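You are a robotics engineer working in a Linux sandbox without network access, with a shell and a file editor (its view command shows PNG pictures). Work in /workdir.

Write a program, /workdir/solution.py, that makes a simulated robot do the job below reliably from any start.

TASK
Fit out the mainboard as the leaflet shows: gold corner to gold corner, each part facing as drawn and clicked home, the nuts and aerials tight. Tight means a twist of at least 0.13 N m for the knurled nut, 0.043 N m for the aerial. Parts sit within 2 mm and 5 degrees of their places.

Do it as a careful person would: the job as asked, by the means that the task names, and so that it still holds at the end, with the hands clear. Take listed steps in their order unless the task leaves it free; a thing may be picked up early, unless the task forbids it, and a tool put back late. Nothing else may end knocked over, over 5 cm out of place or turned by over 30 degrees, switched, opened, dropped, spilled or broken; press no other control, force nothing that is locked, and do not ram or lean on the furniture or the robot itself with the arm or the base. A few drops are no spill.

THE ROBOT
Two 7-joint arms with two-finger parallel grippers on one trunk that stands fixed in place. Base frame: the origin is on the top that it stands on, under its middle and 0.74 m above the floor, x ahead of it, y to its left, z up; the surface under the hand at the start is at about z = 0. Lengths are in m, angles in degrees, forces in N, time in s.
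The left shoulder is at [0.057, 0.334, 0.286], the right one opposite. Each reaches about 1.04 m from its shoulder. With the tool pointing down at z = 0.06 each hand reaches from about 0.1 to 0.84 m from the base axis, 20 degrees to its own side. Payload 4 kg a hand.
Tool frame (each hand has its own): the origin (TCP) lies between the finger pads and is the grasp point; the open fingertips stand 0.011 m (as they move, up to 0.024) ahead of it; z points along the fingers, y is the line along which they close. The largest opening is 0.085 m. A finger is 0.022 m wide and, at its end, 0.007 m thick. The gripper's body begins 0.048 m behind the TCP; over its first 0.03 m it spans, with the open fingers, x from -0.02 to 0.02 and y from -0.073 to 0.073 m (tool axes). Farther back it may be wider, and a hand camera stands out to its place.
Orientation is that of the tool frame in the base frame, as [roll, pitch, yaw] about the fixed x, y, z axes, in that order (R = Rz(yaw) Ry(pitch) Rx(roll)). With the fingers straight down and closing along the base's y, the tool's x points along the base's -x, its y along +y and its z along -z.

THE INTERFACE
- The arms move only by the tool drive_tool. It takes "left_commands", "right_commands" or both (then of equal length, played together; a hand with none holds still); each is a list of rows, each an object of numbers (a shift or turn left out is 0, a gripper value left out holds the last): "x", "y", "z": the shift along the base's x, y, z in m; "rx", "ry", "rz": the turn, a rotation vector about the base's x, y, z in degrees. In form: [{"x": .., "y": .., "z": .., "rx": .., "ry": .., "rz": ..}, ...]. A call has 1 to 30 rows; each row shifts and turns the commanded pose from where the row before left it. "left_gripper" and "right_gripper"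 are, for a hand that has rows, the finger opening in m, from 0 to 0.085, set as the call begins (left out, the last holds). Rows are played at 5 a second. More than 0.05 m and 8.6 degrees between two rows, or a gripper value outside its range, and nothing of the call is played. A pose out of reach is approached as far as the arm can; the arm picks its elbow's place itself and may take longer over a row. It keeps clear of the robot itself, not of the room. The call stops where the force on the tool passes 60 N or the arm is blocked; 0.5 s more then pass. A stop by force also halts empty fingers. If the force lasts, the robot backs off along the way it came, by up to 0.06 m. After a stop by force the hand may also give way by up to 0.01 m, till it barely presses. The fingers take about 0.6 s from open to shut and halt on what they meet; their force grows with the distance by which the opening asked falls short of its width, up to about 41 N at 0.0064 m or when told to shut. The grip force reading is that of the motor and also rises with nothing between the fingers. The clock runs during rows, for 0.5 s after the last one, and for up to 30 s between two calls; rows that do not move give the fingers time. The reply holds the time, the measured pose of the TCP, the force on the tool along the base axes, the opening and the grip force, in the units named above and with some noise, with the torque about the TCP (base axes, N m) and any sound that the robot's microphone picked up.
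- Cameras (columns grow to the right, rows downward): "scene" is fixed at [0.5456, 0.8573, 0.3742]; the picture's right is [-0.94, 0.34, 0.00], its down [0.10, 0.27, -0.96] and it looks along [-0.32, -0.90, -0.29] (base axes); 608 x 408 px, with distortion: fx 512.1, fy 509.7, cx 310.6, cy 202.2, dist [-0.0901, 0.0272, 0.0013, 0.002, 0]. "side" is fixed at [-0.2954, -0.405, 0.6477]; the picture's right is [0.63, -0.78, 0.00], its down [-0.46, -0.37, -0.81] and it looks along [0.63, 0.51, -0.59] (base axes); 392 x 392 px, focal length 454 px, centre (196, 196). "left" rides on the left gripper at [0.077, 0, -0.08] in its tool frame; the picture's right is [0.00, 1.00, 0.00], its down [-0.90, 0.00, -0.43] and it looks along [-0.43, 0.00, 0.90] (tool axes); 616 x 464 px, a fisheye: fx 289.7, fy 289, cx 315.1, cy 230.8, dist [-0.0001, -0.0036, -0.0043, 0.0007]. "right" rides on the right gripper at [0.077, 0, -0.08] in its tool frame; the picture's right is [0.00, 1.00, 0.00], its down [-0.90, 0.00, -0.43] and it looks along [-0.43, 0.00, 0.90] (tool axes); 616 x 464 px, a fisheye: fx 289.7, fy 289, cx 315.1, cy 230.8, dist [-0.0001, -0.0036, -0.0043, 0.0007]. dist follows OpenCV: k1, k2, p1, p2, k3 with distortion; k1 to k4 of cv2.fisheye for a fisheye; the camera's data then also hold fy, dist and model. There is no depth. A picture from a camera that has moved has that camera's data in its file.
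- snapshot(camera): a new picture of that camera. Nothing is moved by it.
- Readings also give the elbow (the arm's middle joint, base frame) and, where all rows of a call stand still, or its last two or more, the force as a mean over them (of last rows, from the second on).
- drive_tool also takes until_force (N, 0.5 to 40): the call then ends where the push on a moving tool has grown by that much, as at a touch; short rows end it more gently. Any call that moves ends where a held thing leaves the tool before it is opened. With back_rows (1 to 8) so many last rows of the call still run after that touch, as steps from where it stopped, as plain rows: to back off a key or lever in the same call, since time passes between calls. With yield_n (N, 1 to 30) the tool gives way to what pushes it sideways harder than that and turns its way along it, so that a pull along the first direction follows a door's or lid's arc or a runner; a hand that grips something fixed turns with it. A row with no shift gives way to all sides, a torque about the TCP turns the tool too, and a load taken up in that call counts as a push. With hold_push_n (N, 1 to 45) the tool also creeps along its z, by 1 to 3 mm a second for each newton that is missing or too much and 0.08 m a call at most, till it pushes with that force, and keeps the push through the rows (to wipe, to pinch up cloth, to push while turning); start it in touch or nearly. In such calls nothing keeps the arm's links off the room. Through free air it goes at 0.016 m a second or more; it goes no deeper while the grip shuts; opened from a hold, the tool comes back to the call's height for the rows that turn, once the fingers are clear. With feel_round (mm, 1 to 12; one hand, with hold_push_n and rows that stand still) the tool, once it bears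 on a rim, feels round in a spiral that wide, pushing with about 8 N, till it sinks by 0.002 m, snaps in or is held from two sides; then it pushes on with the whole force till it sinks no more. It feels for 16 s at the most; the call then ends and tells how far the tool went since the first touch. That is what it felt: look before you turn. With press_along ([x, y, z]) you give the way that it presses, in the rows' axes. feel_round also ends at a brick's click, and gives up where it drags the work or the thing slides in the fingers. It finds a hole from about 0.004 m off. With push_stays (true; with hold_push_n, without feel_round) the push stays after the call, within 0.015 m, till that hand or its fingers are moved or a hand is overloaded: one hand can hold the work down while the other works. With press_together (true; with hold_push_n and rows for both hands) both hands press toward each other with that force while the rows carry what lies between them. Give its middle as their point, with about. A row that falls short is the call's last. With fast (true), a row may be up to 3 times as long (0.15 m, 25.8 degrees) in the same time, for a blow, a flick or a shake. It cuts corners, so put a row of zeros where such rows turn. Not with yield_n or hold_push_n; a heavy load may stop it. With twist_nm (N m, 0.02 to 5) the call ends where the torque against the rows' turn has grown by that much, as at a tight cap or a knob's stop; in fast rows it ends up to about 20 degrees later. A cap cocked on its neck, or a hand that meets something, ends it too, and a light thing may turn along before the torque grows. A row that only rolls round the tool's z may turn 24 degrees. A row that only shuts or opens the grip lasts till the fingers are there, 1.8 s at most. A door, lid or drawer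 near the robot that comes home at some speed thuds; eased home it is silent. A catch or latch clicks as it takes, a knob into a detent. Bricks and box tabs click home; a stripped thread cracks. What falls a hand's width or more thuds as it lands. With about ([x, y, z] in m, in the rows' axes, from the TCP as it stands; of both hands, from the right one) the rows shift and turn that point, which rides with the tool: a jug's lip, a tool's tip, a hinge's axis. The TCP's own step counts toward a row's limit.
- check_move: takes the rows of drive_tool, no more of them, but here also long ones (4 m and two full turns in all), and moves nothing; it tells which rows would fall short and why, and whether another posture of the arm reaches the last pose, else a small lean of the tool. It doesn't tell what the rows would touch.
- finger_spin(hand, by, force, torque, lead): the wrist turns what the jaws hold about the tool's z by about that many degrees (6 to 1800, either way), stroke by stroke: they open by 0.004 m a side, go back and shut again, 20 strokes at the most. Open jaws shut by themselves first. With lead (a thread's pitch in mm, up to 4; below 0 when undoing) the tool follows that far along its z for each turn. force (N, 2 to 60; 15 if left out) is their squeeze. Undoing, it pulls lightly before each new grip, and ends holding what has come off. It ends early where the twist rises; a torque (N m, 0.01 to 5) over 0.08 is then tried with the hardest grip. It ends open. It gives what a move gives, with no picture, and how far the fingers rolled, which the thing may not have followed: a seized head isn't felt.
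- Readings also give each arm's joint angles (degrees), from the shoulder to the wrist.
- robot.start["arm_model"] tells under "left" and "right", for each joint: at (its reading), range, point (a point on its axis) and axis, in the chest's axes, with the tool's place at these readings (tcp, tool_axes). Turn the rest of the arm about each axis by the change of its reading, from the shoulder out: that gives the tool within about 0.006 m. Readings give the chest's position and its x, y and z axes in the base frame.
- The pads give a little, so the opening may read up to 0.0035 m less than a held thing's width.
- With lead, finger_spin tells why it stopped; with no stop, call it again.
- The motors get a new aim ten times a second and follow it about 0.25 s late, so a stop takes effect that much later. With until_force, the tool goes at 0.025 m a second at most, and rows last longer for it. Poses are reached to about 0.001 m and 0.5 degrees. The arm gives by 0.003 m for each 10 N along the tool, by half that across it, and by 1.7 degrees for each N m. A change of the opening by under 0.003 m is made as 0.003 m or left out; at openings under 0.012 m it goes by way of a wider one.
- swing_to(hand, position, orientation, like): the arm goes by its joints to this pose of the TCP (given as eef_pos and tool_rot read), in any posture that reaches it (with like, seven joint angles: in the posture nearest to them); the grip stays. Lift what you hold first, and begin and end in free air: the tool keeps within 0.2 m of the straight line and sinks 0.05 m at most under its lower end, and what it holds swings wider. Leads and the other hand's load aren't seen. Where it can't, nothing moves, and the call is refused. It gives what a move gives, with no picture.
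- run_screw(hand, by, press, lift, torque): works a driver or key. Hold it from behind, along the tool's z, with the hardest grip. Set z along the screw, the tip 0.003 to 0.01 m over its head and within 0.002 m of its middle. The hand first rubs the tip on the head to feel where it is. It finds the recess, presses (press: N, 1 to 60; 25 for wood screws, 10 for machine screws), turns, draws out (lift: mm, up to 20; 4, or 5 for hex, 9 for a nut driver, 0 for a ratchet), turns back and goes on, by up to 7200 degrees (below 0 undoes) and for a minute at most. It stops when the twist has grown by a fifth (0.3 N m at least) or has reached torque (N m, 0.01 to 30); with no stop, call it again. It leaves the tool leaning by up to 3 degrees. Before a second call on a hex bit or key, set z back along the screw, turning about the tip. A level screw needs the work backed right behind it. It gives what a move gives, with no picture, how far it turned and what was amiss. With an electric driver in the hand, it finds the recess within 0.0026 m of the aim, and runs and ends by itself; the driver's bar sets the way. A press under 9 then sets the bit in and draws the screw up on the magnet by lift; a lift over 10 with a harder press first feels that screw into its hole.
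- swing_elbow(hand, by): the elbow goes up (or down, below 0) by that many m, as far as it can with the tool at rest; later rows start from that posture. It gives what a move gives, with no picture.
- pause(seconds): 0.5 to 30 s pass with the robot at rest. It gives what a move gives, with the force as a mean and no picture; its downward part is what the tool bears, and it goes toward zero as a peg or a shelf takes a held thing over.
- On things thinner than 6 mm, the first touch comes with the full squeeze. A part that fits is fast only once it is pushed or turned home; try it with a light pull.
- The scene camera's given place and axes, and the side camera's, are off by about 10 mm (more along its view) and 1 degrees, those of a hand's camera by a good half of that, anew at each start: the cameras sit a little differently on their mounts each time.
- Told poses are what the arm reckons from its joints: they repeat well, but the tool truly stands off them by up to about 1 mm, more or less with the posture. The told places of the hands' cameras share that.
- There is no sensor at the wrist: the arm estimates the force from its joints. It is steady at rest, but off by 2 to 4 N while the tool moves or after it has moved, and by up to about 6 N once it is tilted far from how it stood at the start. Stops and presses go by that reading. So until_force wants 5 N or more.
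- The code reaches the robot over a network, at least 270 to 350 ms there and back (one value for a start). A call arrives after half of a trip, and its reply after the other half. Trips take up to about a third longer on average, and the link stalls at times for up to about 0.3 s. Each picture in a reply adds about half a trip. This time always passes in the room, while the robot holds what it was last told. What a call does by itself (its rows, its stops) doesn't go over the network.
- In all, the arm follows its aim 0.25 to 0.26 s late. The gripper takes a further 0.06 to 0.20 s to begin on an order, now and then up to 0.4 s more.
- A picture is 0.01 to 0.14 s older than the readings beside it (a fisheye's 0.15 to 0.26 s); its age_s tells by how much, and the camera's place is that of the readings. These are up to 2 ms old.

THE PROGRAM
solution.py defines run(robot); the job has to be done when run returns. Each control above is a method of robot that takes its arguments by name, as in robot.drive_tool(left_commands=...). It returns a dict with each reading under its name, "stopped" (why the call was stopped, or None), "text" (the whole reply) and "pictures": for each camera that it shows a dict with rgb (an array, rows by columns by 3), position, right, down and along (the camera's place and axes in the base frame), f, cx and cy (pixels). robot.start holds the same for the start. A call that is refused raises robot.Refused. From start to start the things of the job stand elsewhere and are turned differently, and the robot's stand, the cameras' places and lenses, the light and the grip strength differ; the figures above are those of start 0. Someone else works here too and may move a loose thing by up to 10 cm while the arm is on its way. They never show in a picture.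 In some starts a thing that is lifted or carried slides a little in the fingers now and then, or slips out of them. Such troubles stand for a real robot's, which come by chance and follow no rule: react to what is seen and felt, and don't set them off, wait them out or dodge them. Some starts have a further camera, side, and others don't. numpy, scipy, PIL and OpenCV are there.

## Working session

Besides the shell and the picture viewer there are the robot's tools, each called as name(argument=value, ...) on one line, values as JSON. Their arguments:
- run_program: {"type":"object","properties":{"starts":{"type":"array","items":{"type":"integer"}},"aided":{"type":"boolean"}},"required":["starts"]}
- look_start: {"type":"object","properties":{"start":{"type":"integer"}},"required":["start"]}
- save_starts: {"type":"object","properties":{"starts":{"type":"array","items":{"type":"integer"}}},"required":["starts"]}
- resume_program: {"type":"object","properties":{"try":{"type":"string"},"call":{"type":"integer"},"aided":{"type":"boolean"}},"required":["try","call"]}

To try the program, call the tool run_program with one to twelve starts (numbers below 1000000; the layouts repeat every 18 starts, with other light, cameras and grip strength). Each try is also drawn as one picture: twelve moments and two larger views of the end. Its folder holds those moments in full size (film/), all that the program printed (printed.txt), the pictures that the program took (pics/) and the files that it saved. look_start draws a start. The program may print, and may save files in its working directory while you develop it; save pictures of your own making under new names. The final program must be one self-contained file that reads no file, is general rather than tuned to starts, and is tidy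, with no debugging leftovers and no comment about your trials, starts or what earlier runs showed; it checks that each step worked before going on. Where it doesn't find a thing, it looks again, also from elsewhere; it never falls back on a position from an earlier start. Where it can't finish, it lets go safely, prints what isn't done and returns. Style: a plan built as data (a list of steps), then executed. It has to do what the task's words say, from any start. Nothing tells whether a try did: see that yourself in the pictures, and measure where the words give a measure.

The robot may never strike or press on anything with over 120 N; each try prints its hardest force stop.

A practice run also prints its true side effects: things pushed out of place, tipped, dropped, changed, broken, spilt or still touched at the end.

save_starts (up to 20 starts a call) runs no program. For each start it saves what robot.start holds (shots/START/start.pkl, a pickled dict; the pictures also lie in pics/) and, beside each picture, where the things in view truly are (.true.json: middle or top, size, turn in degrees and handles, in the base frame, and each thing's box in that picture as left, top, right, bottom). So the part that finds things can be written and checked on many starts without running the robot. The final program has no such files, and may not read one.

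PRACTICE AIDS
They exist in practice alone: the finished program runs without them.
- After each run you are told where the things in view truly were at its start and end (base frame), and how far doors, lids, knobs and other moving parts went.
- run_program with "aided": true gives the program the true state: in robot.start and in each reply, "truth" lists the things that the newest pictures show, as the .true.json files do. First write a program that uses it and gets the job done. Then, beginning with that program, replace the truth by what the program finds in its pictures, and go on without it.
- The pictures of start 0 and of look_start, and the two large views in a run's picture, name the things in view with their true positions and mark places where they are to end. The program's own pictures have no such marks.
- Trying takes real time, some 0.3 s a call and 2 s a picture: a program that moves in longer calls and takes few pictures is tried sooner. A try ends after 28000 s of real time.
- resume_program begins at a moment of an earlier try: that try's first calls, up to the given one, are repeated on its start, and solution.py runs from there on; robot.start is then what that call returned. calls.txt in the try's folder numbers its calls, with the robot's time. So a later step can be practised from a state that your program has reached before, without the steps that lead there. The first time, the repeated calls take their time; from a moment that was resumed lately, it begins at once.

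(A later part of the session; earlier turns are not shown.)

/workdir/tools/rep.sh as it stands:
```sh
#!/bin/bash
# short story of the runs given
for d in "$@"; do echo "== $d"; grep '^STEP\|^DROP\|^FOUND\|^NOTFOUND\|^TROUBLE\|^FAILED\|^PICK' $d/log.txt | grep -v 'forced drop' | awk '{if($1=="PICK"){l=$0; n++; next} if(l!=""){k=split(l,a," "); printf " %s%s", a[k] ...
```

run_program(starts=[212,213,214,215,216,217])

```text
start 212: the program ran to its end; ended at 2152 s after 810 calls; force stops 0; side effects: none; picture: runs/047_start212/film.png
truly, at the start (base frame, m): mainboard test stand middle [0.319, -0.058, 0.021], turned -89.0 degrees; processor middle [0.468, -0.131, 0.021], turned -90.0 degrees; heat sink middle [0.288, -0.258, 0.019], turned -94.0 degrees; memory module middle [0.293, 0.124, 0.023], turned -90.0 degrees; memory module middle [0.293, 0.166, 0.023], turned -90.0 degrees; graphics card middle [0.462, -0.027, 0.04], turned -90.0 degrees; power module middle [0.535, 0.251, 0.005], turned -21.0 degrees; solid-state drive middle [0.273, 0.21, 0.056], turned -90.0 degrees; boot stick middle [0.359, 0.208, 0.027], turned -90.0 degrees; small fan middle [0.402, -0.358, 0.008], turned -61.0 degrees; knurled nut middle [0.157, -0.265, 0.01], turned -172.0 degrees; aerial middle [0.443, 0.17, 0.041], turned -90.0 degrees; knurled nut middle [0.181, -0.207, 0.01], turned 9.0 degrees; aerial middle [0.418, 0.214, 0.041], turned -90.0 degrees; mainboard leaflet middle [0.617, -0.078, 0.133], turned -88.0 degrees; torn diaphragm middle [0.328, -0.408, 0.007], turned -90.0 degrees
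truly, at the end (base frame, m): mainboard test stand middle [0.319, -0.058, 0.021], turned -89.0 degrees; processor middle [0.334, 0.004, 0.025], turned -89.0 degrees; heat sink middle [0.334, 0.005, 0.047], turned -89.0 degrees; memory module middle [0.331, -0.058, 0.037], turned -89.0 degrees; memory module middle [0.332, -0.083, 0.037], turned -89.0 degrees; graphics card middle [0.239, -0.007, 0.054], turned -89.0 degrees; power module middle [0.356, -0.12, 0.039], turned -89.0 degrees; solid-state drive middle [0.362, -0.167, 0.06], turned -89.0 degrees; boot stick middle [0.267, -0.169, 0.043], turned -90.0 degrees; small fan middle [0.334, 0.005, 0.067], turned -89.0 degrees; knurled nut middle [0.392, 0.006, 0.047], turned -178.0 degrees; aerial middle [0.378, 0.057, 0.069], turned -173.0 degrees; knurled nut middle [0.276, 0.003, 0.047], turned -143.0 degrees; aerial middle [0.304, 0.056, 0.069], turned 162.0 degrees; transformer middle [0.363, 0.487, 0.019], turned -90.0 degrees; relay middle [0.298, 0.497, 0.01], turned -90.0 degrees
All parts are fitted.

start 213: the program ran to its end; ended at 2197 s after 878 calls; force stops 0; side effects: none; picture: runs/047_start213/film.png
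truly, at the start (base frame, m): mainboard test stand middle [0.249, 0.038, 0.021], turned 5.0 degrees; processor middle [0.468, -0.031, 0.021], turned -90.0 degrees; heat sink middle [0.111, -0.166, 0.019], turned -55.0 degrees; memory module middle [0.293, 0.224, 0.023], turned -90.0 degrees; memory module middle [0.293, 0.266, 0.023], turned -90.0 degrees; graphics card middle [0.462, 0.073, 0.04], turned -90.0 degrees; power module middle [0.566, 0.32, 0.005], turned -96.0 degrees; solid-state drive middle [0.273, 0.31, 0.056], turned -90.0 degrees; boot stick middle [0.359, 0.308, 0.027], turned -90.0 degrees; small fan middle [0.453, -0.204, 0.008], turned 136.0 degrees; knurled nut middle [0.364, -0.105, 0.01], turned 58.0 degrees; aerial middle [0.443, 0.27, 0.041], turned -90.0 degrees; knurled nut middle [0.244, -0.112, 0.01], turned -159.0 degrees; aerial middle [0.418, 0.314, 0.041], turned -90.0 degrees; mainboard leaflet middle [0.615, 0.025, 0.133], turned -93.0 degrees; torn diaphragm middle [0.328, -0.308, 0.007], turned -90.0 degrees
truly, at the end (base frame, m): mainboard test stand middle [0.248, 0.038, 0.021], turned 5.0 degrees; processor middle [0.185, 0.048, 0.025], turned 5.0 degrees; heat sink middle [0.185, 0.049, 0.047], turned -175.0 degrees; memory module middle [0.247, 0.05, 0.037], turned 5.0 degrees; memory module middle [0.272, 0.052, 0.037], turned 5.0 degrees; graphics card middle [0.202, -0.045, 0.054], turned 5.0 degrees; power module middle [0.308, 0.078, 0.039], turned 6.0 degrees; solid-state drive middle [0.354, 0.088, 0.06], turned 5.0 degrees; boot stick middle [0.363, -0.007, 0.043], turned 5.0 degrees; small fan middle [0.185, 0.049, 0.067], turned -175.0 degrees; knurled nut middle [0.19, -0.01, 0.047], turned -171.0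 degrees; aerial middle [0.129, 0.089, 0.069], turned -103.0 degrees; knurled nut middle [0.18, 0.106, 0.047], turned -108.0 degrees; aerial middle [0.136, 0.016, 0.069], turned 55.0 degrees; transformer middle [0.363, 0.587, 0.019], turned -90.0 degrees; air filter middle [0.298, 0.54, 0.01], turned -90.0 degrees
All parts are fitted.

start 214: the program ran to its end; ended at 2274 s after 906 calls; force stops 0; side effects: none; picture: runs/047_start214/film.png
truly, at the start (base frame, m): mainboard test stand middle [0.318, 0.039, 0.021], turned -91.0 degrees; processor middle [0.468, -0.031, 0.021], turned -90.0 degrees; heat sink middle [0.202, -0.166, 0.019], turned -113.0 degrees; memory module middle [0.293, 0.224, 0.023], turned -90.0 degrees; memory module middle [0.293, 0.266, 0.023], turned -90.0 degrees; graphics card middle [0.462, 0.073, 0.04], turned -90.0 degrees; power module middle [0.567, 0.365, 0.005], turned -176.0 degrees; solid-state drive middle [0.273, 0.31, 0.056], turned -90.0 degrees; boot stick middle [0.359, 0.308, 0.027], turned -90.0 degrees; small fan middle [0.389, -0.197, 0.008], turned 161.0 degrees; knurled nut middle [0.159, -0.083, 0.01], turned -170.0 degrees; aerial middle [0.443, 0.27, 0.041], turned -90.0 degrees; knurled nut middle [0.151, -0.254, 0.01], turned 180.0 degrees; aerial middle [0.418, 0.314, 0.041], turned -90.0 degrees; mainboard leaflet middle [0.607, -0.009, 0.133], turned -90.0 degrees; torn diaphragm middle [0.328, -0.308, 0.007], turned -90.0 degrees
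truly, at the end (base frame, m): mainboard test stand middle [0.318, 0.039, 0.021], turned -91.0 degrees; heat sink middle [0.334, 0.1, 0.047], turned -91.0 degrees; memory module middle [0.33, 0.039, 0.037], turned -91.0 degrees; memory module middle [0.33, 0.014, 0.037], turned -91.0 degrees; graphics card middle [0.239, 0.093, 0.054], turned -91.0 degrees; power module middle [0.352, -0.025, 0.039], turned -90.0 degrees; solid-state drive middle [0.357, -0.072, 0.06], turned -90.0 degrees; boot stick middle [0.262, -0.071, 0.043], turned -90.0 degrees; small fan middle [0.334, 0.1, 0.067], turned 179.0 degrees; knurled nut middle [0.276, 0.101, 0.047], turned -20.0 degrees; aerial middle [0.307, 0.153, 0.069], turned -81.0 degrees; knurled nut middle [0.392, 0.1, 0.047], turned -174.0 degrees; aerial middle [0.381, 0.152, 0.069], turned -94.0 degrees; transformer middle [0.363, 0.587, 0.019], turned -90.0 degrees; air filter middle [0.298, 0.54, 0.01], turned -90.0 degrees; relay middle [0.298, 0.597, 0.01], turned -90.0 degrees
knurled nut: it cannot be taken there with this grip
All parts are fitted.

start 215: the program ran to its end; ended at 2342 s after 937 calls; force stops 0; side effects: none; picture: runs/047_start215/film.png
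truly, at the start (base frame, m): mainboard test stand middle [0.26, 0.095, 0.021], turned -89.0 degrees; processor middle [0.418, 0.019, 0.021], turned -90.0 degrees; heat sink middle [0.21, -0.15, 0.019], turned -79.0 degrees; memory module middle [0.243, 0.274, 0.023], turned -90.0 degrees; memory module middle [0.243, 0.316, 0.023], turned -90.0 degrees; graphics card middle [0.412, 0.123, 0.04], turned -90.0 degrees; power module middle [0.4, 0.449, 0.005], turned -109.0 degrees; solid-state drive middle [0.223, 0.36, 0.056], turned -90.0 degrees; boot stick middle [0.309, 0.358, 0.027], turned -90.0 degrees; small fan middle [0.41, -0.104, 0.008], turned 83.0 degrees; knurled nut middle [0.32, -0.137, 0.01], turned 130.0 degrees; aerial middle [0.393, 0.32, 0.041], turned -90.0 degrees; knurled nut middle [0.13, 0.082, 0.01], turned 39.0 degrees; aerial middle [0.368, 0.364, 0.041], turned -90.0 degrees; display module middle [0.376, 0.53, 0.007], turned -90.0 degrees; mainboard leaflet middle [0.571, 0.135, 0.133], turned -89.0 degrees
truly, at the end (base frame, m): mainboard test stand middle [0.259, 0.096, 0.021], turned -89.0 degrees; processor middle [0.273, 0.158, 0.025], turned -89.0 degrees; heat sink middle [0.274, 0.158, 0.047], turned 92.0 degrees; memory module middle [0.271, 0.096, 0.037], turned -89.0 degrees; memory module middle [0.272, 0.071, 0.037], turned -89.0 degrees; graphics card middle [0.179, 0.147, 0.054], turned -88.0 degrees; power module middle [0.296, 0.034, 0.039], turned -88.0 degrees; solid-state drive middle [0.302, -0.013, 0.06], turned -88.0 degrees; boot stick middle [0.207, -0.016, 0.043], turned -88.0 degrees; small fan middle [0.274, 0.158, 0.067], turned 92.0 degrees; knurled nut middle [0.216, 0.156, 0.047], turned -172.0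 degrees; aerial middle [0.244, 0.209, 0.069], turned 58.0 degrees; knurled nut middle [0.332, 0.159, 0.047], turned -166.0 degrees; aerial middle [0.318, 0.211, 0.069], turned -118.0 degrees; small pump middle [0.313, 0.535, 0.018], turned -90.0 degrees; transformer middle [0.313, 0.637, 0.019], turned -90.0 degrees
boot stick: it does not go home
All parts are fitted.

start 216: the program ran to its end; ended at 2480 s after 1008 calls; force stops 0; side effects: none; picture: runs/047_start216/film.png
truly, at the start (base frame, m): mainboard test stand middle [0.195, 0.044, 0.021], turned -91.0 degrees; processor middle [0.468, 0.019, 0.021], turned -90.0 degrees; heat sink middle [0.372, -0.003, 0.019], turned 158.0 degrees; memory module middle [0.293, 0.274, 0.023], turned -90.0 degrees; memory module middle [0.293, 0.316, 0.023], turned -90.0 degrees; graphics card middle [0.462, 0.123, 0.04], turned -90.0 degrees; power module middle [0.383, 0.178, 0.005], turned 85.0 degrees; solid-state drive middle [0.273, 0.36, 0.056], turned -90.0 degrees; boot stick middle [0.359, 0.358, 0.027], turned -90.0 degrees; small fan middle [0.459, -0.171, 0.008], turned 109.0 degrees; knurled nut middle [0.04, -0.084, 0.01], turned 131.0 degrees; aerial middle [0.443, 0.32, 0.041], turned -90.0 degrees; knurled nut middle [0.221, -0.162, 0.01], turned 42.0 degrees; aerial middle [0.418, 0.364, 0.041], turned -90.0 degrees; torn diaphragm middle [0.328, -0.258, 0.007], turned -90.0 degrees; mainboard leaflet middle [0.614, 0.097, 0.133], turned -91.0 degrees
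truly, at the end (base frame, m): mainboard test stand middle [0.195, 0.045, 0.021], turned -91.0 degrees; processor middle [0.213, 0.106, 0.025], turned -91.0 degrees; heat sink middle [0.213, 0.107, 0.047], turned 88.0 degrees; memory module middle [0.207, 0.045, 0.037], turned -92.0 degrees; memory module middle [0.207, 0.02, 0.037], turned -92.0 degrees; graphics card middle [0.118, 0.1, 0.054], turned -92.0 degrees; power module middle [0.229, -0.019, 0.039], turned -92.0 degrees; solid-state drive middle [0.233, -0.066, 0.06], turned -91.0 degrees; boot stick middle [0.138, -0.064, 0.043], turned -91.0 degrees; small fan middle [0.213, 0.107, 0.067], turned -91.0 degrees; knurled nut middle [0.271, 0.105, 0.047], turned 150.0 degrees; aerial middle [0.26, 0.157, 0.069], turned 9.0 degrees; knurled nut middle [0.155, 0.108, 0.047], turned -148.0 degrees; aerial middle [0.186, 0.159, 0.069], turned 80.0 degrees; air valve middle [0.298, 0.535, 0.018], turned -90.0 degrees; air filter middle [0.298, 0.59, 0.01], turned -90.0 degrees
heat sink: it is no longer where it was
aerial: it is no longer where it was
All parts are fitted.

start 217: the program ran to its end; ended at 2111 s after 829 calls; force stops 0; side effects: none; picture: runs/047_start217/film.png
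truly, at the start (base frame, m): mainboard test stand middle [0.254, -0.07, 0.021], turned 19.0 degrees; processor middle [0.468, -0.131, 0.021], turned -90.0 degrees; heat sink middle [0.203, -0.264, 0.019], turned -93.0 degrees; memory module middle [0.293, 0.124, 0.023], turned -90.0 degrees; memory module middle [0.293, 0.166, 0.023], turned -90.0 degrees; graphics card middle [0.462, -0.027, 0.04], turned -90.0 degrees; power module middle [0.482, 0.242, 0.009], turned 90.0 degrees; solid-state drive middle [0.273, 0.21, 0.056], turned -90.0 degrees; boot stick middle [0.359, 0.208, 0.027], turned -90.0 degrees; small fan middle [0.465, -0.193, 0.008], turned -23.0 degrees; knurled nut middle [0.457, -0.303, 0.01], turned 119.0 degrees; aerial middle [0.443, 0.17, 0.041], turned -90.0 degrees; knurled nut middle [0.401, -0.308, 0.01], turned -97.0 degrees; aerial middle [0.418, 0.214, 0.041], turned -90.0 degrees; mainboard leaflet middle [0.622, -0.06, 0.133], turned -90.0 degrees; torn diaphragm middle [0.328, -0.408, 0.007], turned -90.0 degrees
truly, at the end (base frame, m): mainboard test stand middle [0.254, -0.07, 0.021], turned 19.0 degrees; processor middle [0.19, -0.075, 0.025], turned 19.0 degrees; heat sink middle [0.19, -0.076, 0.047], turned -161.0 degrees; memory module middle [0.25, -0.059, 0.037], turned 19.0 degrees; memory module middle [0.274, -0.051, 0.037], turned 19.0 degrees; graphics card middle [0.229, -0.162, 0.054], turned 19.0 degrees; power module middle [0.303, -0.017, 0.039], turned 19.0 degrees; solid-state drive middle [0.345, 0.003, 0.06], turned 19.0 degrees; boot stick middle [0.376, -0.087, 0.043], turned 19.0 degrees; small fan middle [0.19, -0.076, 0.067], turned 109.0 degrees; knurled nut middle [0.209, -0.13, 0.047],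 turned 85.0 degrees; aerial middle [0.126, -0.048, 0.069], turned -9.0 degrees; knurled nut middle [0.172, -0.02, 0.047], turned 122.0 degrees; aerial middle [0.15, -0.118, 0.069], turned 149.0 degrees; transformer middle [0.363, 0.487, 0.019], turned -90.0 degrees; relay middle [0.298, 0.497, 0.01], turned -90.0 degrees
All parts are fitted.
```

```bash
cd /workdir; tools/rep.sh runs/047_* | grep -v ': fit$\|: pass$\|^$' | cut -c1-600; awk '/^STEP.*boot/{f=1} /^STEP.*aerial/{f=0} f' runs/047_start215/log.txt | sed 's/ q\[[^]]*\]//' | grep '^STEP\|^GAP\|^FI\|^TROUBLE\|^PICK\|^FOUND\|hold_push\|gripper.: 0.0}\|^BOARD' | cut -c1-250; echo; awk '/^STEP.*aerial/{f=1} f' runs/047_start216/log.txt | grep '^STEP\|^FI\|^TROUBLE\|^PICK\|^FOUND' | cut -c1-150; grep -A12 '^STEP.*processor' runs/047_start214/log.txt | head -0; grep '^FIT home' runs/047_start214/log.txt | head -2
```

```text
== runs/047_start212
== runs/047_start213
memory module: fit*3
== runs/047_start214
knurled nut: pass !it cannot be taken there with this pass
== runs/047_start215
boot stick: fit !it does not go home fit
== runs/047_start216
heat sink: fit !it is no longer where it was <[365.9 -57.5 20.1]> fit
aerial: fit*2 !it is no longer where it was <[407.2 -95.7 35.9]> fit
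== runs/047_start217
STEP Step(kind='boot stick', seat=(110, -55, 22), action='click', amount=25)
PICK boot stick 2.3 1.9 left 33 [0.31 0.36 0.05] [-0.  0. -1.] fit
FIT hover boot stick v94 s0.63 o0.51 c0.77 at [308.9 358.4  26.5]
    1788 drive l n1 {'left_gripper': 0.0} p[309.2 358.2  54.4] Fz2.3 w17.3 
FIT held 0.34 [0.34 0.28 0.26 0.27 0.21 0.18 0.19] d[-0.19  0.14 -0.2   0.03 -0.19  0.01] boot stick v95 s0.34 o0.25 c0.48 at [208.  -16.   89.9]
BOARD v95 s0.51 [ 0.04  0.12 -0.46  0.06  0.13  0.25]
FIT held 0.36 [0.36 0.28 0.3  0.32 0.28 0.25 0.22] d[0.08 0.11 0.3  0.   0.54 0.01] boot stick v96 s0.36 o0.27 c0.46 at [207.9 -15.2  61.2]
BOARD v96 s0.49 [-0.14  0.21  0.23 -0.    0.14 -0.01]
GAP 4.8 (0.4)
    1816 drive l n5 {'hold_push_n': 25, 'press_along': [0, 0, -1], 'feel_round': 4} p[205.1 -12.5  69.4] Fz4.0 w16.7 the left tool went since the first touch: [-0.0025, 0.0028, -0.0064]|stopped in row 5 (left hand): it sank and bears again, or is hel
GAP -1.6
    1819 drive l n10 {'hold_push_n': 25, 'press_along': [0, 0, -1]} p[205.1 -12.6  69.4] Fz25.1 w16.7 
GAP -1.6
    1836 drive l n5 {'hold_push_n': 30, 'press_along': [0, 0, -1], 'feel_round': 4} p[193.5  -3.7  63.1] Fz2.9 w16.7 the left tool went since the first touch: [-0.0117, 0.009, -0.0064]
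GAP -7.9
FIT held 0.36 [0.36 0.32 0.28 0.27 0.22 0.18 0.18] d[-0.39  0.05 -1.14  0.01 -0.53  0.  ] boot stick v97 s0.36 o0.24 c0.54 at [207.6 -15.   90.3]
BOARD v97 s0.51 [-0.12 -0.11 -0.13  0.05  0.14 -0.06]
FIT held 0.39 [0.39 0.35 0.32 0.33 0.29 0.26 0.22] d[ 0.09  0.03  0.5  -0.02  0.49  0.01] boot stick v98 s0.39 o0.29 c0.53 at [207.7 -14.8  60.4]
BOARD v98 s0.49 [0.3  0.34 0.49 0.01 0.14 0.05]
GAP 4.6 (0.5)
    1862 drive l n5 {'hold_push_n': 25, 'press_along': [0, 0, -1], 'feel_round': 4} p[212.1 -15.7  68.2] Fz3.8 w16.7 the left tool went since the first touch: [0.0039, -0.0005, -0.0064]|stopped in row 5 (left hand): it sank and bears again, or is hel
GAP -1.9
    1865 drive l n10 {'hold_push_n': 25, 'press_along': [0, 0, -1]} p[212.3 -15.8  68.1] Fz26.2 w16.7 
GAP -2.0
    1882 drive l n5 {'hold_push_n': 30, 'press_along': [0, 0, -1], 'feel_round': 4} p[212.2 -15.5  67.9] Fz10.2 w17.3 the left tool went since the first touch: [-0.0001, 0.0003, -0.0003]
GAP -2.2
FIT held 0.40 [0.4  0.36 0.28 0.26 0.21 0.18 0.18] d[-0.35  0.   -0.88  0.01 -0.42 -0.  ] boot stick v99 s0.40 o0.27 c0.60 at [207.1 -15.5  90.3]
BOARD v99 s0.51 [-0.48 -0.5  -0.39  0.03  0.    0.04]
FIT held 0.42 [0.42 0.35 0.31 0.34 0.26 0.24 0.25] d[-0.13  0.    0.18  0.01 -0.07  0.  ] boot stick v100 s0.42 o0.32 c0.55 at [207.9 -15.   60.2]
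BOARD v100 s0.48 [ 0.26  0.21  0.54  0.01  0.08 -0.01]
GAP 4.4 (0.2)
    1910 drive l n5 {'hold_push_n': 25, 'press_along': [0, 0, -1], 'feel_round': 4} p[204.4 -18.   67.6] Fz4.6 w16.7 the left tool went since the first touch: [-0.004, -0.0025, -0.0063]|stopped in row 5 (left hand): it sank and bears again, or is hel
GAP -1.8
    1913 drive l n10 {'hold_push_n': 25, 'press_along': [0, 0, -1]} p[204.4 -18.   67.5] Fz24.8 w16.7 
GAP -1.9
    1925 drive l n5 {'hold_push_n': 30, 'press_along': [0, 0, -1], 'feel_round': 4} p[194.5 -13.2  61.2] Fz2.9 w16.7 the left tool went since the first touch: [-0.0101, 0.0048, -0.0064]
GAP -8.2
TROUBLE it does not go home
FIT held 0.41 [0.41 0.38 0.33 0.34 0.25 0.19 0.17] d[-0.16 -0.01 -0.71 -0.02  0.02 -0.  ] boot stick v101 s0.41 o0.30 c0.57 at [308.  358.5  76.7]
    1945 drive l n5 {'hold_push_n': 8, 'press_along': [0, 0, -1], 'feel_round': 3} p[310.1 359.   51.3] Fz4.2 w16.7 the left tool went since the first touch: [0.001, 0.0001, -0.0102]|stopped in row 5 (left hand): it sank and bears again, or is held f
GAP -0.9
BOARD v102 s0.54 [-0.19 -0.23 -0.6  -0.02 -0.23  0.11]
PICK boot stick 2.9 2.2 left 24 [0.31 0.36 0.05] [ 0.  0. -1.] fit
FIT hover boot stick v104 s0.52 o0.35 c0.79 at [309.8 357.9  25.7]
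    1996 drive l n1 {'left_gripper': 0.0} p[308.2 358.   53.9] Fz3.2 w8.0 
FIT held 0.38 [0.38 0.32 0.28 0.26 0.25 0.29 0.32] d[-0.12  0.14 -0.24  0.05 -0.27  0.02] boot stick v105 s0.38 o0.24 c0.60 at [207.9 -13.8  89.5]
BOARD v105 s0.53 [-0.54 -0.25 -0.75  0.07 -0.01  0.05]
FIT held 0.41 [0.41 0.37 0.35 0.33 0.33 0.34 0.4 ] d[-0.04  0.12  0.16  0.04 -0.07  0.01] boot stick v106 s0.41 o0.29 c0.57 at [207.9 -14.1  59.4]
BOARD v106 s0.53 [ 0.04  0.23  0.26  0.03 -0.01 -0.08]
GAP 0.3 (0.9)
    2024 drive l n10 {'hold_push_n': 25, 'press_along': [0, 0, -1]} p[207.9 -15.9  69.8] Fz24.8 w8.0 heard: snap
GAP -0.6
BOARD v107 s0.53 [-0.06 -0.11 -0.33  0.05 -0.03  0.03]
FIT home [ 0.63 -0.54 -0.62  0.52 -0.85 -0.11] boot stick v107 s0.56 o0.34 c0.90 at [206.9 -14.9  41.5]

STEP Step(kind='aerial', seat=(-114, -12, 33.6), action='screw', amount=0.06)
PICK aerial 12.8 0.0 left 28 [0.42 0.36 0.08] [ 0.  0. -1.] move
FIT hover aerial v107 s0.42 o0.35 c0.50 at [417.4 364.4  40.7]
FIT held 0.50 [0.5  0.4  0.48 0.46 0.25 0.27 0.27] d[-0.06  0.07  0.65  0.01 -0.1  -0.01] aerial v108 s0.50 o0.34 c0.75 at [407.1 -96.5  84. ]
PICK aerial 1.5 0.0 right 28 [ 0.41 -0.1   0.09] [-0.  0. -1.] fit
FIT hover aerial v109 s0.29 o0.21 c0.40 at [406.7 -95.9  56.3]
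TROUBLE it is no longer where it was
FIND aerial v[116, 117, 112, 113, 114, 115] guess 0.53 close 0.51 o0.40 c0.62 at [407.  -95.7  35.7]
FOUND aerial 7s at [407.2 -95.7  35.9]
PICK aerial 1.5 0.0 right 28 [ 0.41 -0.1   0.07] [-0. -0. -1.] fit
FIT hover aerial v118 s0.51 o0.42 c0.61 at [406.8 -95.6  35.5]
FIT held 0.40 [0.4  0.29 0.34 0.2  0.21 0.21 0.17] d[ 0.01  0.09 -0.07 -0.01 -0.08 -0.  ] aerial v119 s0.40 o0.27 c0.59 at [185.5 157.8 117.1]
FIT held 0.40 [0.4  0.33 0.4  0.23 0.25 0.26 0.2 ] d[-0.41  0.03  1.73  0.01 -0.9   0.  ] aerial v120 s0.43 o0.27 c0.70 at [183.8 158.7  87. ]
FIT home [-0.11 -0.55 -0.38 -0.25  0.49 -0.04] aerial v121 s0.42 o0.38 c0.47 at [185.1 158.1  68.6]
FIT home [-0.02 -0.2   0.08 -0.39  0.8  -0.08] aerial v121 s0.46 o0.34 c0.61 at [185.4 158.5  69. ]
STEP Step(kind='aerial', seat=(-114, 62, 33.6), action='screw', amount=0.06)
PICK aerial 0.9 0.0 left 28 [0.44 0.32 0.08] [ 0.  0. -1.] fit
FIT hover aerial v124 s0.43 o0.33 c0.56 at [442.9 320.1  40.7]
FIT held 0.51 [0.51 0.46 0.44 0.36 0.21 0.22 0.22] d[-0.14  0.09 -0.09 -0.06 -0.11 -0.01] aerial v125 s0.51 o0.31 c0.84 at [258.5 157.2 117.4]
FIT held 0.44 [0.44 0.32 0.37 0.25 0.26 0.27 0.22] d[-0.12  0.11  0.04 -0.04 -0.11 -0.01] aerial v126 s0.44 o0.25 c0.78 at [260.  157.2  89.5]
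FIT home [ 0.99  0.05 -0.02 -0.23 -1.01  0.01] aerial v127 s0.51 o0.39 c0.68 at [260.  157.1  69.3]
FIT home [-0.25 -0.12  0.58  0.03  1.26 -0.15] processor v49 s0.68 o0.54 c0.86 at [334.3 100.6  26.1]
FIT home [-0.21 -0.14 -1.2  -0.56  1.15  0.11] heat sink v53 s0.63 o0.48 c0.82 at [334.8 100.4  46.4]
```

```bash
cd /workdir; wc -l src/*.py; cat tools/final.sh; cat tools/mk.sh; cat src/90_job.py
```

```text
    90 src/10_geom.py
    83 src/20_kin.py
   191 src/30_shape.py
    90 src/40_things.py
   123 src/45_kinds.py
   250 src/50_see.py
   191 src/55_find.py
   157 src/60_rig.py
   321 src/70_bench.py
   279 src/80_plan.py
   398 src/90_job.py
  2173 total
#!/bin/bash
cd /workdir; cat src/*.py | grep -v '^ *trace(' > solution.py; python3 -c "import ast;ast.parse(open('solution.py').read())" && wc -l solution.py; python3 -m pyflakes solution.py 2>&1 | head
#!/bin/bash
cd /workdir; cat src/*.py tools/dev.py "$@" > solution.py; python3 -c "import ast;ast.parse(open('solution.py').read())" && wc -l solution.py; python3 -m pyflakes solution.py 2>/dev/null | head


# ---------------------------------------------------------------- the job

Step = namedtuple("Step", "kind seat action amount")

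# In the leaflet's order: the kind of part, its seat on the board (mm), and how it goes home, with what
# force (N) or twist (N m).
PLAN = [
    Step("processor", (-62, 16, 22), "lay", 8),
    Step("heat sink", (-62, 16, 28), "lay", 8),
    Step("knurled nut", (-62, -42, 33), "screw", 0.18),
    Step("knurled nut", (-62, 74, 33), "screw", 0.18),
    Step("fan", (-62, 16, 60), "click", 22),
    Step("memory module", (0, 12, 20), "click", 30),
    Step("memory module", (25, 12, 20), "click", 30),
    Step("power module", (63, 35, 20), "click", 30),
    Step("graphics card", (-53.4, -79.45, 20), "click", 30),
    Step("drive", (110, 40, 10), "click", 30),
    Step("boot stick", (110, -55, 22), "click", 25),
    Step("aerial", (-114, -12, 33.6), "screw", 0.06),
    Step("aerial", (-114, 62, 33.6), "screw", 0.06),
]

# Things that are easy to tell are looked for first; once known, they cannot be mistaken for the others.
SEARCH_ORDER = ("graphics card", "processor", "heat sink", "fan", "power module", "aerial", "memory module",
                "boot stick", "drive", "knurled nut")
ATTEMPTS = 9
HOVER = 0.05
IN_THE_FINGERS = 0.24
MISCHANCES = (Trouble, ValueError, IndexError, cv2.error)


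@dataclass
class Hold:
    """A part in a hand: the grip as last measured, the tool's pose then, and the aim (to fit, pass or move it)."""
    hand: str
    part: Part
    grip: Grip
    tool: np.ndarray
    aim: str


def clamped(tool, place, grip):
    """The grip that jaws get when they shut at a tool pose: they centre and square the part."""
    offset = pose_twist(inv(tool) @ place @ grip.pose) * [1, 0, 1, 0, 1, 0]
    return Grip(grip.pose @ inv(twist_pose(offset)), grip.width)


def slippages(before, now):
    """How a part may have slid in the fingers (tool axes): downward, at any time between two poses of the tool."""
    first, last = (unit(-tool[2, :3] * [1, 0, 1]) for tool in (before, now))
    downs = [last] if first @ last > 0.96 else [last, unit(first + last), first]
    return [np.zeros(3), -3 * MM * last] + [length * MM * down for down in downs for length in (3, 6, 9, 12, 16)]


class Job:
    def __init__(self, robot):
        self.rig = Rig(robot)
        self.bench = Bench(self.rig, [Part(KINDS[name]) for name in SEARCH_ORDER for step in PLAN if step.kind == name])
        self.planner = Planner(self.bench)
        self.hold = None

    def parts_for(self, step):
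        return [part for part in self.bench.parts if part.kind.name == step.kind and part.seat is None]

    def prepare(self):
        """Find the board and the parts. The stick looks alike from both sides; it is stored facing as the memory does."""
        self.bench.survey(CHANCE.uniform(0.24, 0.27))
        for part in self.bench.parts * 2:
            if part.pose is None:
                self.bench.find(part)
        stored = {part.kind.name: part for part in self.bench.parts if part.holder}
        if {"boot stick", "memory module"} <= set(stored):
            stick = stored["boot stick"]
            if stick.pose[:3, 0] @ stored["memory module"].pose[:3, 0] < 0:
                stick.pose = stick.pose @ turn("z", 180)
                stick.holder = Body(stick.holder.shape, stick.holder.pose @ turn("z", 180))

    # ---- the part in the hand

    def held_body(self):
        return Body(self.hold.part.kind.shape, self.rig.pose(self.hold.hand) @ inv(self.hold.grip.pose))

    def holds(self, hand, kind, grip):
        return max(grip.width - 3.5 * MM, (kind.shut + 1.2) * MM) < self.rig.width(hand) < grip.width + 1.7 * MM

    def check_hold(self):
        if not self.holds(self.hold.hand, self.hold.part.kind, self.hold.grip):
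            raise Trouble("it is not in the fingers as it should be")

    def carry(self, target):
        """Take the held part to a pose of the tool, gently and low where the arm allows."""
        rig, hold = self.rig, self.hold
        start = rig.pose(hold.hand)
        winding, _ = rig.route(hold.hand, start, rig.joints(hold.hand), target)
        paths = self.planner.low_paths(hold.part, hold.grip, start, target, winding)
        path = next((path for path in paths if rig.can_follow(hold.hand, path)), over_the_top(start, target, winding, **PACE))
        trace("carry", len(path), [k for k, other in enumerate(paths) if other is path], np.array([pose[2, 3] for pose in path[::4]]) * 100)
        rig.follow(hold.hand, path)
        self.check_hold()

    def measure_grip(self, *other_views):
        """Take a view, and see in it and in any from the other hand how far the part has slid in the fingers."""
        self.check_hold()
        hold, view = self.hold, self.rig.look(self.hold.hand)
        shape, pose = self.held_body()
        frame, options = view.tool @ shift(z=0.015), []
        for slide in slippages(hold.tool, view.tool):
            slack = np.hypot([0.5, 0.2, 0.5, 0.3, 0.8, 0.3], np.r_[1.4 * np.abs(view.tool[2, :3]), 0, 0, 0])
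            fit = refine(Body(shape, shift(*view.tool[:3, :3] @ slide) @ pose), [view], slack, (), (4, 2), frame)
            scores = [refine(Body(shape, fit.pose), [other], (1.5, 1.5, 1.5, 1, 1, 1), [view.fingers]).score for other in other_views]
            options.append((np.mean([fit.score, *scores]) - 0.03 * slide.any(), fit))
        score, fit = max(options, key=lambda option: option[0])
        trace("fit", f"held {score:.2f} {np.array([o[0] for o in options])[:7]} d{pose_twist(inv(frame) @ fit.pose @ inv(pose) @ frame) * np.repeat([1000, 57.3], 3)}", self.hold.part.kind, fit, view)
        if score < IN_THE_FINGERS:
            raise Trouble("it is not to be seen in the fingers as it should be")
        hold.grip, hold.tool = Grip(inv(fit.pose) @ view.tool, hold.grip.width), view.tool
        return view

    def let_go(self, hand, opening, back=0.05):
        """Open the fingers and draw them back."""
        self.rig.grip(hand, max(opening, self.rig.width(hand)))
        self.rig.move(hand, self.rig.pose(hand) @ shift(z=-back), step=0.015)

    def close_on(self, way, kind):
        """Go in along the fingers to a grip on a part and shut them; gives the grip that they got."""
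        rig, hand = self.rig, way.hand
        rig.settle(hand, way.pose @ shift(z=-0.032))
        rig.move(hand, way.pose, until_force=8)
        for depth in kind.depths if apart(rig.pose(hand), way.pose)[0] < 3 * MM else ():
            rig.settle(hand, way.pose @ shift_mm(z=depth))
            grip = clamped(rig.pose(hand), way.place, way.grip)
            rig.grip(hand, kind.shut * MM)
            if self.holds(hand, kind, grip):
                return grip
            if rig.width(hand) < grip.width:
                break
            rig.grip(hand, way.opening)
        self.planner.shun(way)
        self.let_go(hand, way.opening)
        raise Trouble("the fingers did not get it")

    def first_reachable(self, hand, options):
        """The first option whose pose the arm gets to as it stands, or else after a change of posture."""
        for check, option in itertools.product((self.rig.can_visit, self.rig.get_ready), options[:8]):
            if check(hand, [option.pose]):
                return option
        raise Trouble("it cannot be taken there with this grip")

    # ---- picking up, passing on, setting down

    def choose(self, step):
        """The best pick that the arm can carry out, of a part gone astray if there is one, with the hand brought over it."""
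        seat, parts = shift_mm(*step.seat), self.parts_for(step)
        for part in parts:
            if part.pose is None:
                self.bench.find_again(part)
        found = [part for part in parts if part.pose is not None]
        astray = [part for part in found if part.was and not part.racked]
        for pick in by_cost(pick for part in astray or found for pick in self.planner.picks(part, seat))[:10]:
            trace("pick", step.kind, f"{pick.cost:.1f} {pick.way.cost:.1f}", pick.way.hand, round(pick.way.opening * 1000), pick.way.pose[:3, 3], pick.way.pose[:3, 2], pick.aim)
            self.rig.clear_way(pick.way.hand)
            self.planner.shun(pick.way)
            stations = [pick.way.pose, pick.way.pose @ shift(z=-HOVER), *[way.pose for way in [pick.then] if way]]
            if self.rig.get_ready(pick.way.hand, stations, pick.way.opening):
                return pick
        for part in astray or found:
            part.lose(middle_of(part.body))
        raise Trouble("no hand can take it" if found else "it is not to be found")

    def slide(self, pick):
        """Slide a part clear with the shut fingertips: pressed lightly on its top, or set behind it."""
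        rig, start, dragging = self.rig, pick.way, pick.aim == "drag"
        pick.part.lose(apply(pick.then.place, pick.part.kind.shape.middle))
        rig.move(start.hand, raised(start.pose, 0.012))
        rig.move(start.hand, raised(start.pose, -0.015 * dragging), step=0.003, until_force=6)
        here = rig.pose(start.hand)
        rows = rows_through([here, *line(here, shift(*(pick.then.place - start.place)[:2, 3]) @ here, step=0.004)])
        rig.drive(start.hand, rows, **{"hold_push_n": 8, "press_along": [0, 0, -1]} if dragging else {"until_force": 7})
        rig.move(start.hand, raised(rig.pose(start.hand), HOVER))

    def pick_up(self, step):
        _, part, way, aim, _ = pick = self.choose(step)
        rig, hand, spin = self.rig, way.hand, inv(part.pose) @ way.place
        rig.travel(hand, way.pose @ shift(z=-HOVER))
        there = self.bench.follow_part(part, rig.look(hand))
        way = way._replace(place=part.pose @ spin)
        part.lose(middle_of(part.body))
        if not there:
            raise Trouble("it is no longer where it was")
        if aim in ("drag", "push"):
            self.slide(pick._replace(way=way))
            return
        self.hold = Hold(hand, part, self.close_on(way, part.kind), way.pose, aim)
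        if not self.in_seat(step):
            rig.move(hand, raised(rig.pose(hand), 0.03), step=0.006)
            self.check_hold()

    def hand_over(self, step):
        rig, hold = self.rig, self.hold
        giver, taker, kind = hold.hand, OTHER[hold.hand], hold.part.kind
        fitting = self.planner.fitting_grips(taker, hold.part, shift_mm(*step.seat))
        spots = self.planner.open_spots(0.03, rig.pose(giver)[:3, 3])
        _, pose, way = self.first_reachable(giver, self.planner.meetings(giver, hold.part, hold.grip, fitting, spots))
        trace("meeting", f"{_:.1f}", way.place[:3, 3], way.pose[:3, 2], pose[:3, 2])
        hold.grip = Grip(inv(way.place) @ pose, hold.grip.width)
        self.carry(pose)
        stations = [way.pose @ shift(z=-distance) for distance in (0.12, 0.05, 0)]
        if not (rig.get_ready(taker, stations[:1], way.opening) and rig.can_follow(taker, stations)):
            self.planner.shun(way)
            raise Trouble("the hands cannot meet")
        for station in stations[:2]:
            rig.follow(taker, line(rig.pose(taker), station))
        view = rig.look(taker)
        own_view = self.measure_grip(view)
        fit = refine(self.held_body(), [view, own_view], (1.5, 1.5, 1.5, 1, 1, 1), [own_view.fingers])
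        trace("fit", f"taker {(middle_of(Body(kind.shape, fit.pose)) - middle_of(self.held_body())) * 1000}", kind, fit, view)
        self.hold = Hold(taker, hold.part, self.close_on(way._replace(place=fit.pose), kind), way.pose, "fit")
        self.let_go(giver, hold.grip.width + TO_LET_GO[0], 0.1)
        rig.clear_way(taker)

    def set_down(self):
        rig, hold = self.rig, self.hold
        way = self.first_reachable(hold.hand, self.planner.set_downs(hold.hand, hold.part, hold.grip, rig.pose(hold.hand)[:3, 3]))
        self.carry(raised(way.pose, 0.05))
        with suppress(Trouble):
            self.measure_grip()
        self.check_hold()
        way = way._replace(grip=hold.grip)
        rig.settle(hold.hand, raised(way.pose, 0.03))
        rig.move(hold.hand, raised(way.pose, -4 * MM), step=0.002, until_force=5)
        for reach in (3, 6) if hold.part.holder and way.place[2, 2] > 0.9 else ():
            if self.gap(way) > 3:
                self.press(way, 8, feel_round=reach)
        hold.part.pose, self.hold = hold.part.kind.levelled(self.held_body().pose), None
        if hold.part.doubtful:
            hold.part.lose(middle_of(hold.part.body))
        self.let_go(hold.hand, way.opening)

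    # ---- fitting

    def in_seat(self, step):
        """Whether the held part is already in its seat's mouth."""
        kind, seat = self.hold.part.kind, self.bench.board @ shift_mm(*step.seat)
        offsets = [pose_twist(inv(place) @ self.held_body().pose) for place in kind.alike(seat)]
        return any(np.linalg.norm(offset[:2]) < 2 * MM and offset[2] < (kind.rim - 1) * MM and np.linalg.norm(offset[3:]) < 0.3
                   for offset in offsets)

    def line_up(self, step):
        """Bring the held part just over its seat; gives the way that it is to go on."""
        rig, hold = self.rig, self.hold
        hand, rim = hold.hand, hold.part.kind.rim * MM
        ways = self.planner.seatings(hand, hold.part, shift_mm(*step.seat), [hold.grip])
        if ways and self.in_seat(step):
            return min(ways, key=lambda way: apart(way.pose, rig.pose(hand))[1])
        way = self.first_reachable(hand, ways)
        seat = inv(self.bench.board) @ way.place
        self.carry(raised(way.pose, rim + 0.04))
        for height in (0.012, 0.004):
            view = self.measure_grip()
            if not self.bench.follow_board([view], [self.held_body()]):
                raise Trouble("the board is no longer where it was")
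            rig.settle(hand, raised(self.bench.board @ seat @ hold.grip.pose, rim + height))
        return way._replace(place=self.bench.board @ seat, grip=hold.grip)

    def gap(self, way):
        """How far the held part stands over its seat (mm)."""
        return (self.rig.pose(way.hand)[2, 3] - way.pose[2, 3]) / MM

    def stray(self, way):
        """How far the held part stands beside its seat (mm)."""
        return np.linalg.norm((self.rig.pose(way.hand) - way.pose)[:2, 3]) / MM

    def heard_snap(self):
        return "snap" in self.rig.reading["text"].partition("heard:")[2]

    def press(self, way, force, **options):
        self.rig.drive(way.hand, [STILL] * (5 if options else 10), hold_push_n=force, press_along=[0, 0, -1], **options)
        trace("gap", round(self.gap(way), 1))
        return self.heard_snap()

    def lower(self, way):
        """Lower the part until it bears; again if that is on the rim and the tool has strayed from its line."""
        rig, rim = self.rig, self.hold.part.kind.rim
        for attempt in range(4):
            if attempt:
                rig.move(way.hand, raised(way.pose, (rim + 3) * MM), step=0.004)
            rig.move(way.hand, raised(way.pose, -9 * MM), step=0.002, until_force=6)
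            trace("gap", round(self.gap(way), 1), f"({self.stray(way):.1f})")
            if self.heard_snap() or self.gap(way) < rim - 3.3 or self.stray(way) < 0.6:
                break

    def enter(self, step, way):
        """Lower the part, and feel for the way in if it bears on the rim; tells whether it snapped."""
        self.lower(way)
        if self.heard_snap() or self.gap(way) < self.hold.part.kind.rim - 2:
            return self.heard_snap()
        return self.press(way, step.amount if step.action == "click" else 10, feel_round=4)

    def lay(self, step, way):
        if self.hold.part.kind.rim < 4:
            self.lower(way)
            return self.gap(way) < 1
        self.enter(step, way)
        return self.gap(way) < 2.5

    def click(self, step, way):
        return self.enter(step, way) or self.press(way, step.amount) or self.press(way, step.amount + 5, feel_round=4)

    def screw(self, step, way):
        self.enter(step, way)
        if self.gap(way) > self.hold.part.kind.rim - 1 or self.stray(way) > 7.5:
            return False
        stops = 0
        for _ in range(8):
            text = self.rig.call("finger_spin", hand=way.hand, by=1080, force=15, torque=step.amount, lead=1.0)["text"]
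            trace("gap", round(self.gap(way), 1))
            stops = stops + 1 if "rose to the torque" in text else 0
            if stops == 2:
                return True
            if "nothing" in text:
                break
        raise Trouble("it does not get tight")

    def fit(self, step):
        rig, bench, hold = self.rig, self.bench, self.hold
        for _ in range(3):
            way = self.line_up(step)
            if getattr(self, step.action)(step, way):
                break
            rig.move(hold.hand, raised(rig.pose(hold.hand), 0.025), step=0.005)
        else:
            self.planner.shun(way)
            raise Trouble("it does not go home")
        self.hold, hold.part.seat = None, inv(bench.board) @ way.place
        self.let_go(hold.hand, way.opening)
        views = [rig.look(hold.hand)]
        bench.follow_board(views)
        if (not bench.shows_seated(hold.part, views, CONVINCING)
                and not bench.shows_seated(hold.part, views + bench.look_at(way.place[:3, 3], 2, 0.14), STILL_THERE)):
            hold.part.lose(way.place[:3, 3])
            raise Trouble("it does not sit as it should")

    # ---- going through the steps

    def regroup(self):
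        """After a mishap: set down what is still held, get the hands clear, and look at the board again."""
        rig, hold = self.rig, self.hold
        if hold and not self.holds(hold.hand, hold.part.kind, hold.grip):
            hold.part.lose(middle_of(self.held_body()))
            self.hold = None
            self.let_go(hold.hand, hold.grip.width + TO_LET_GO[0])
        elif hold:
            rig.clear_way(hold.hand)
            self.set_down()
        self.bench.check_board()

    def advance(self, step):
        """Do the next thing that a step needs; tells whether that has finished it."""
        if self.hold is None:
            self.pick_up(step)
        elif self.hold.aim == "pass":
            self.hand_over(step)
        elif self.hold.aim == "move" or self.hold.part.doubtful:
            self.set_down()
        else:
            self.fit(step)
            return True
        return False

    def carry_out(self, step):
        trace("step", step)
        for attempt in range(ATTEMPTS):
            try:
                if not self.bench.overview:
                    self.prepare()
                elif attempt:
                    self.regroup()
                if any(self.advance(step) for _ in range(8)):
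                    return True
            except MISCHANCES as trouble:
                print(f"{step.kind}: {trouble}")
                trace("trouble", trouble)
        return False

    def finish(self):
        """Put down what is still held, and take the hands clear."""
        for action in (self.regroup,) * 2 * bool(self.hold) + tuple(partial(self.rig.park, hand) for hand in HANDS):
            with suppress(*MISCHANCES):
                action()


def run(robot):
    job = Job(robot)
    undone = list(itertools.dropwhile(job.carry_out, PLAN))
    job.finish()
    print("Not done: " + ", ".join(step.kind for step in undone) if undone else "All parts are fitted.")
```

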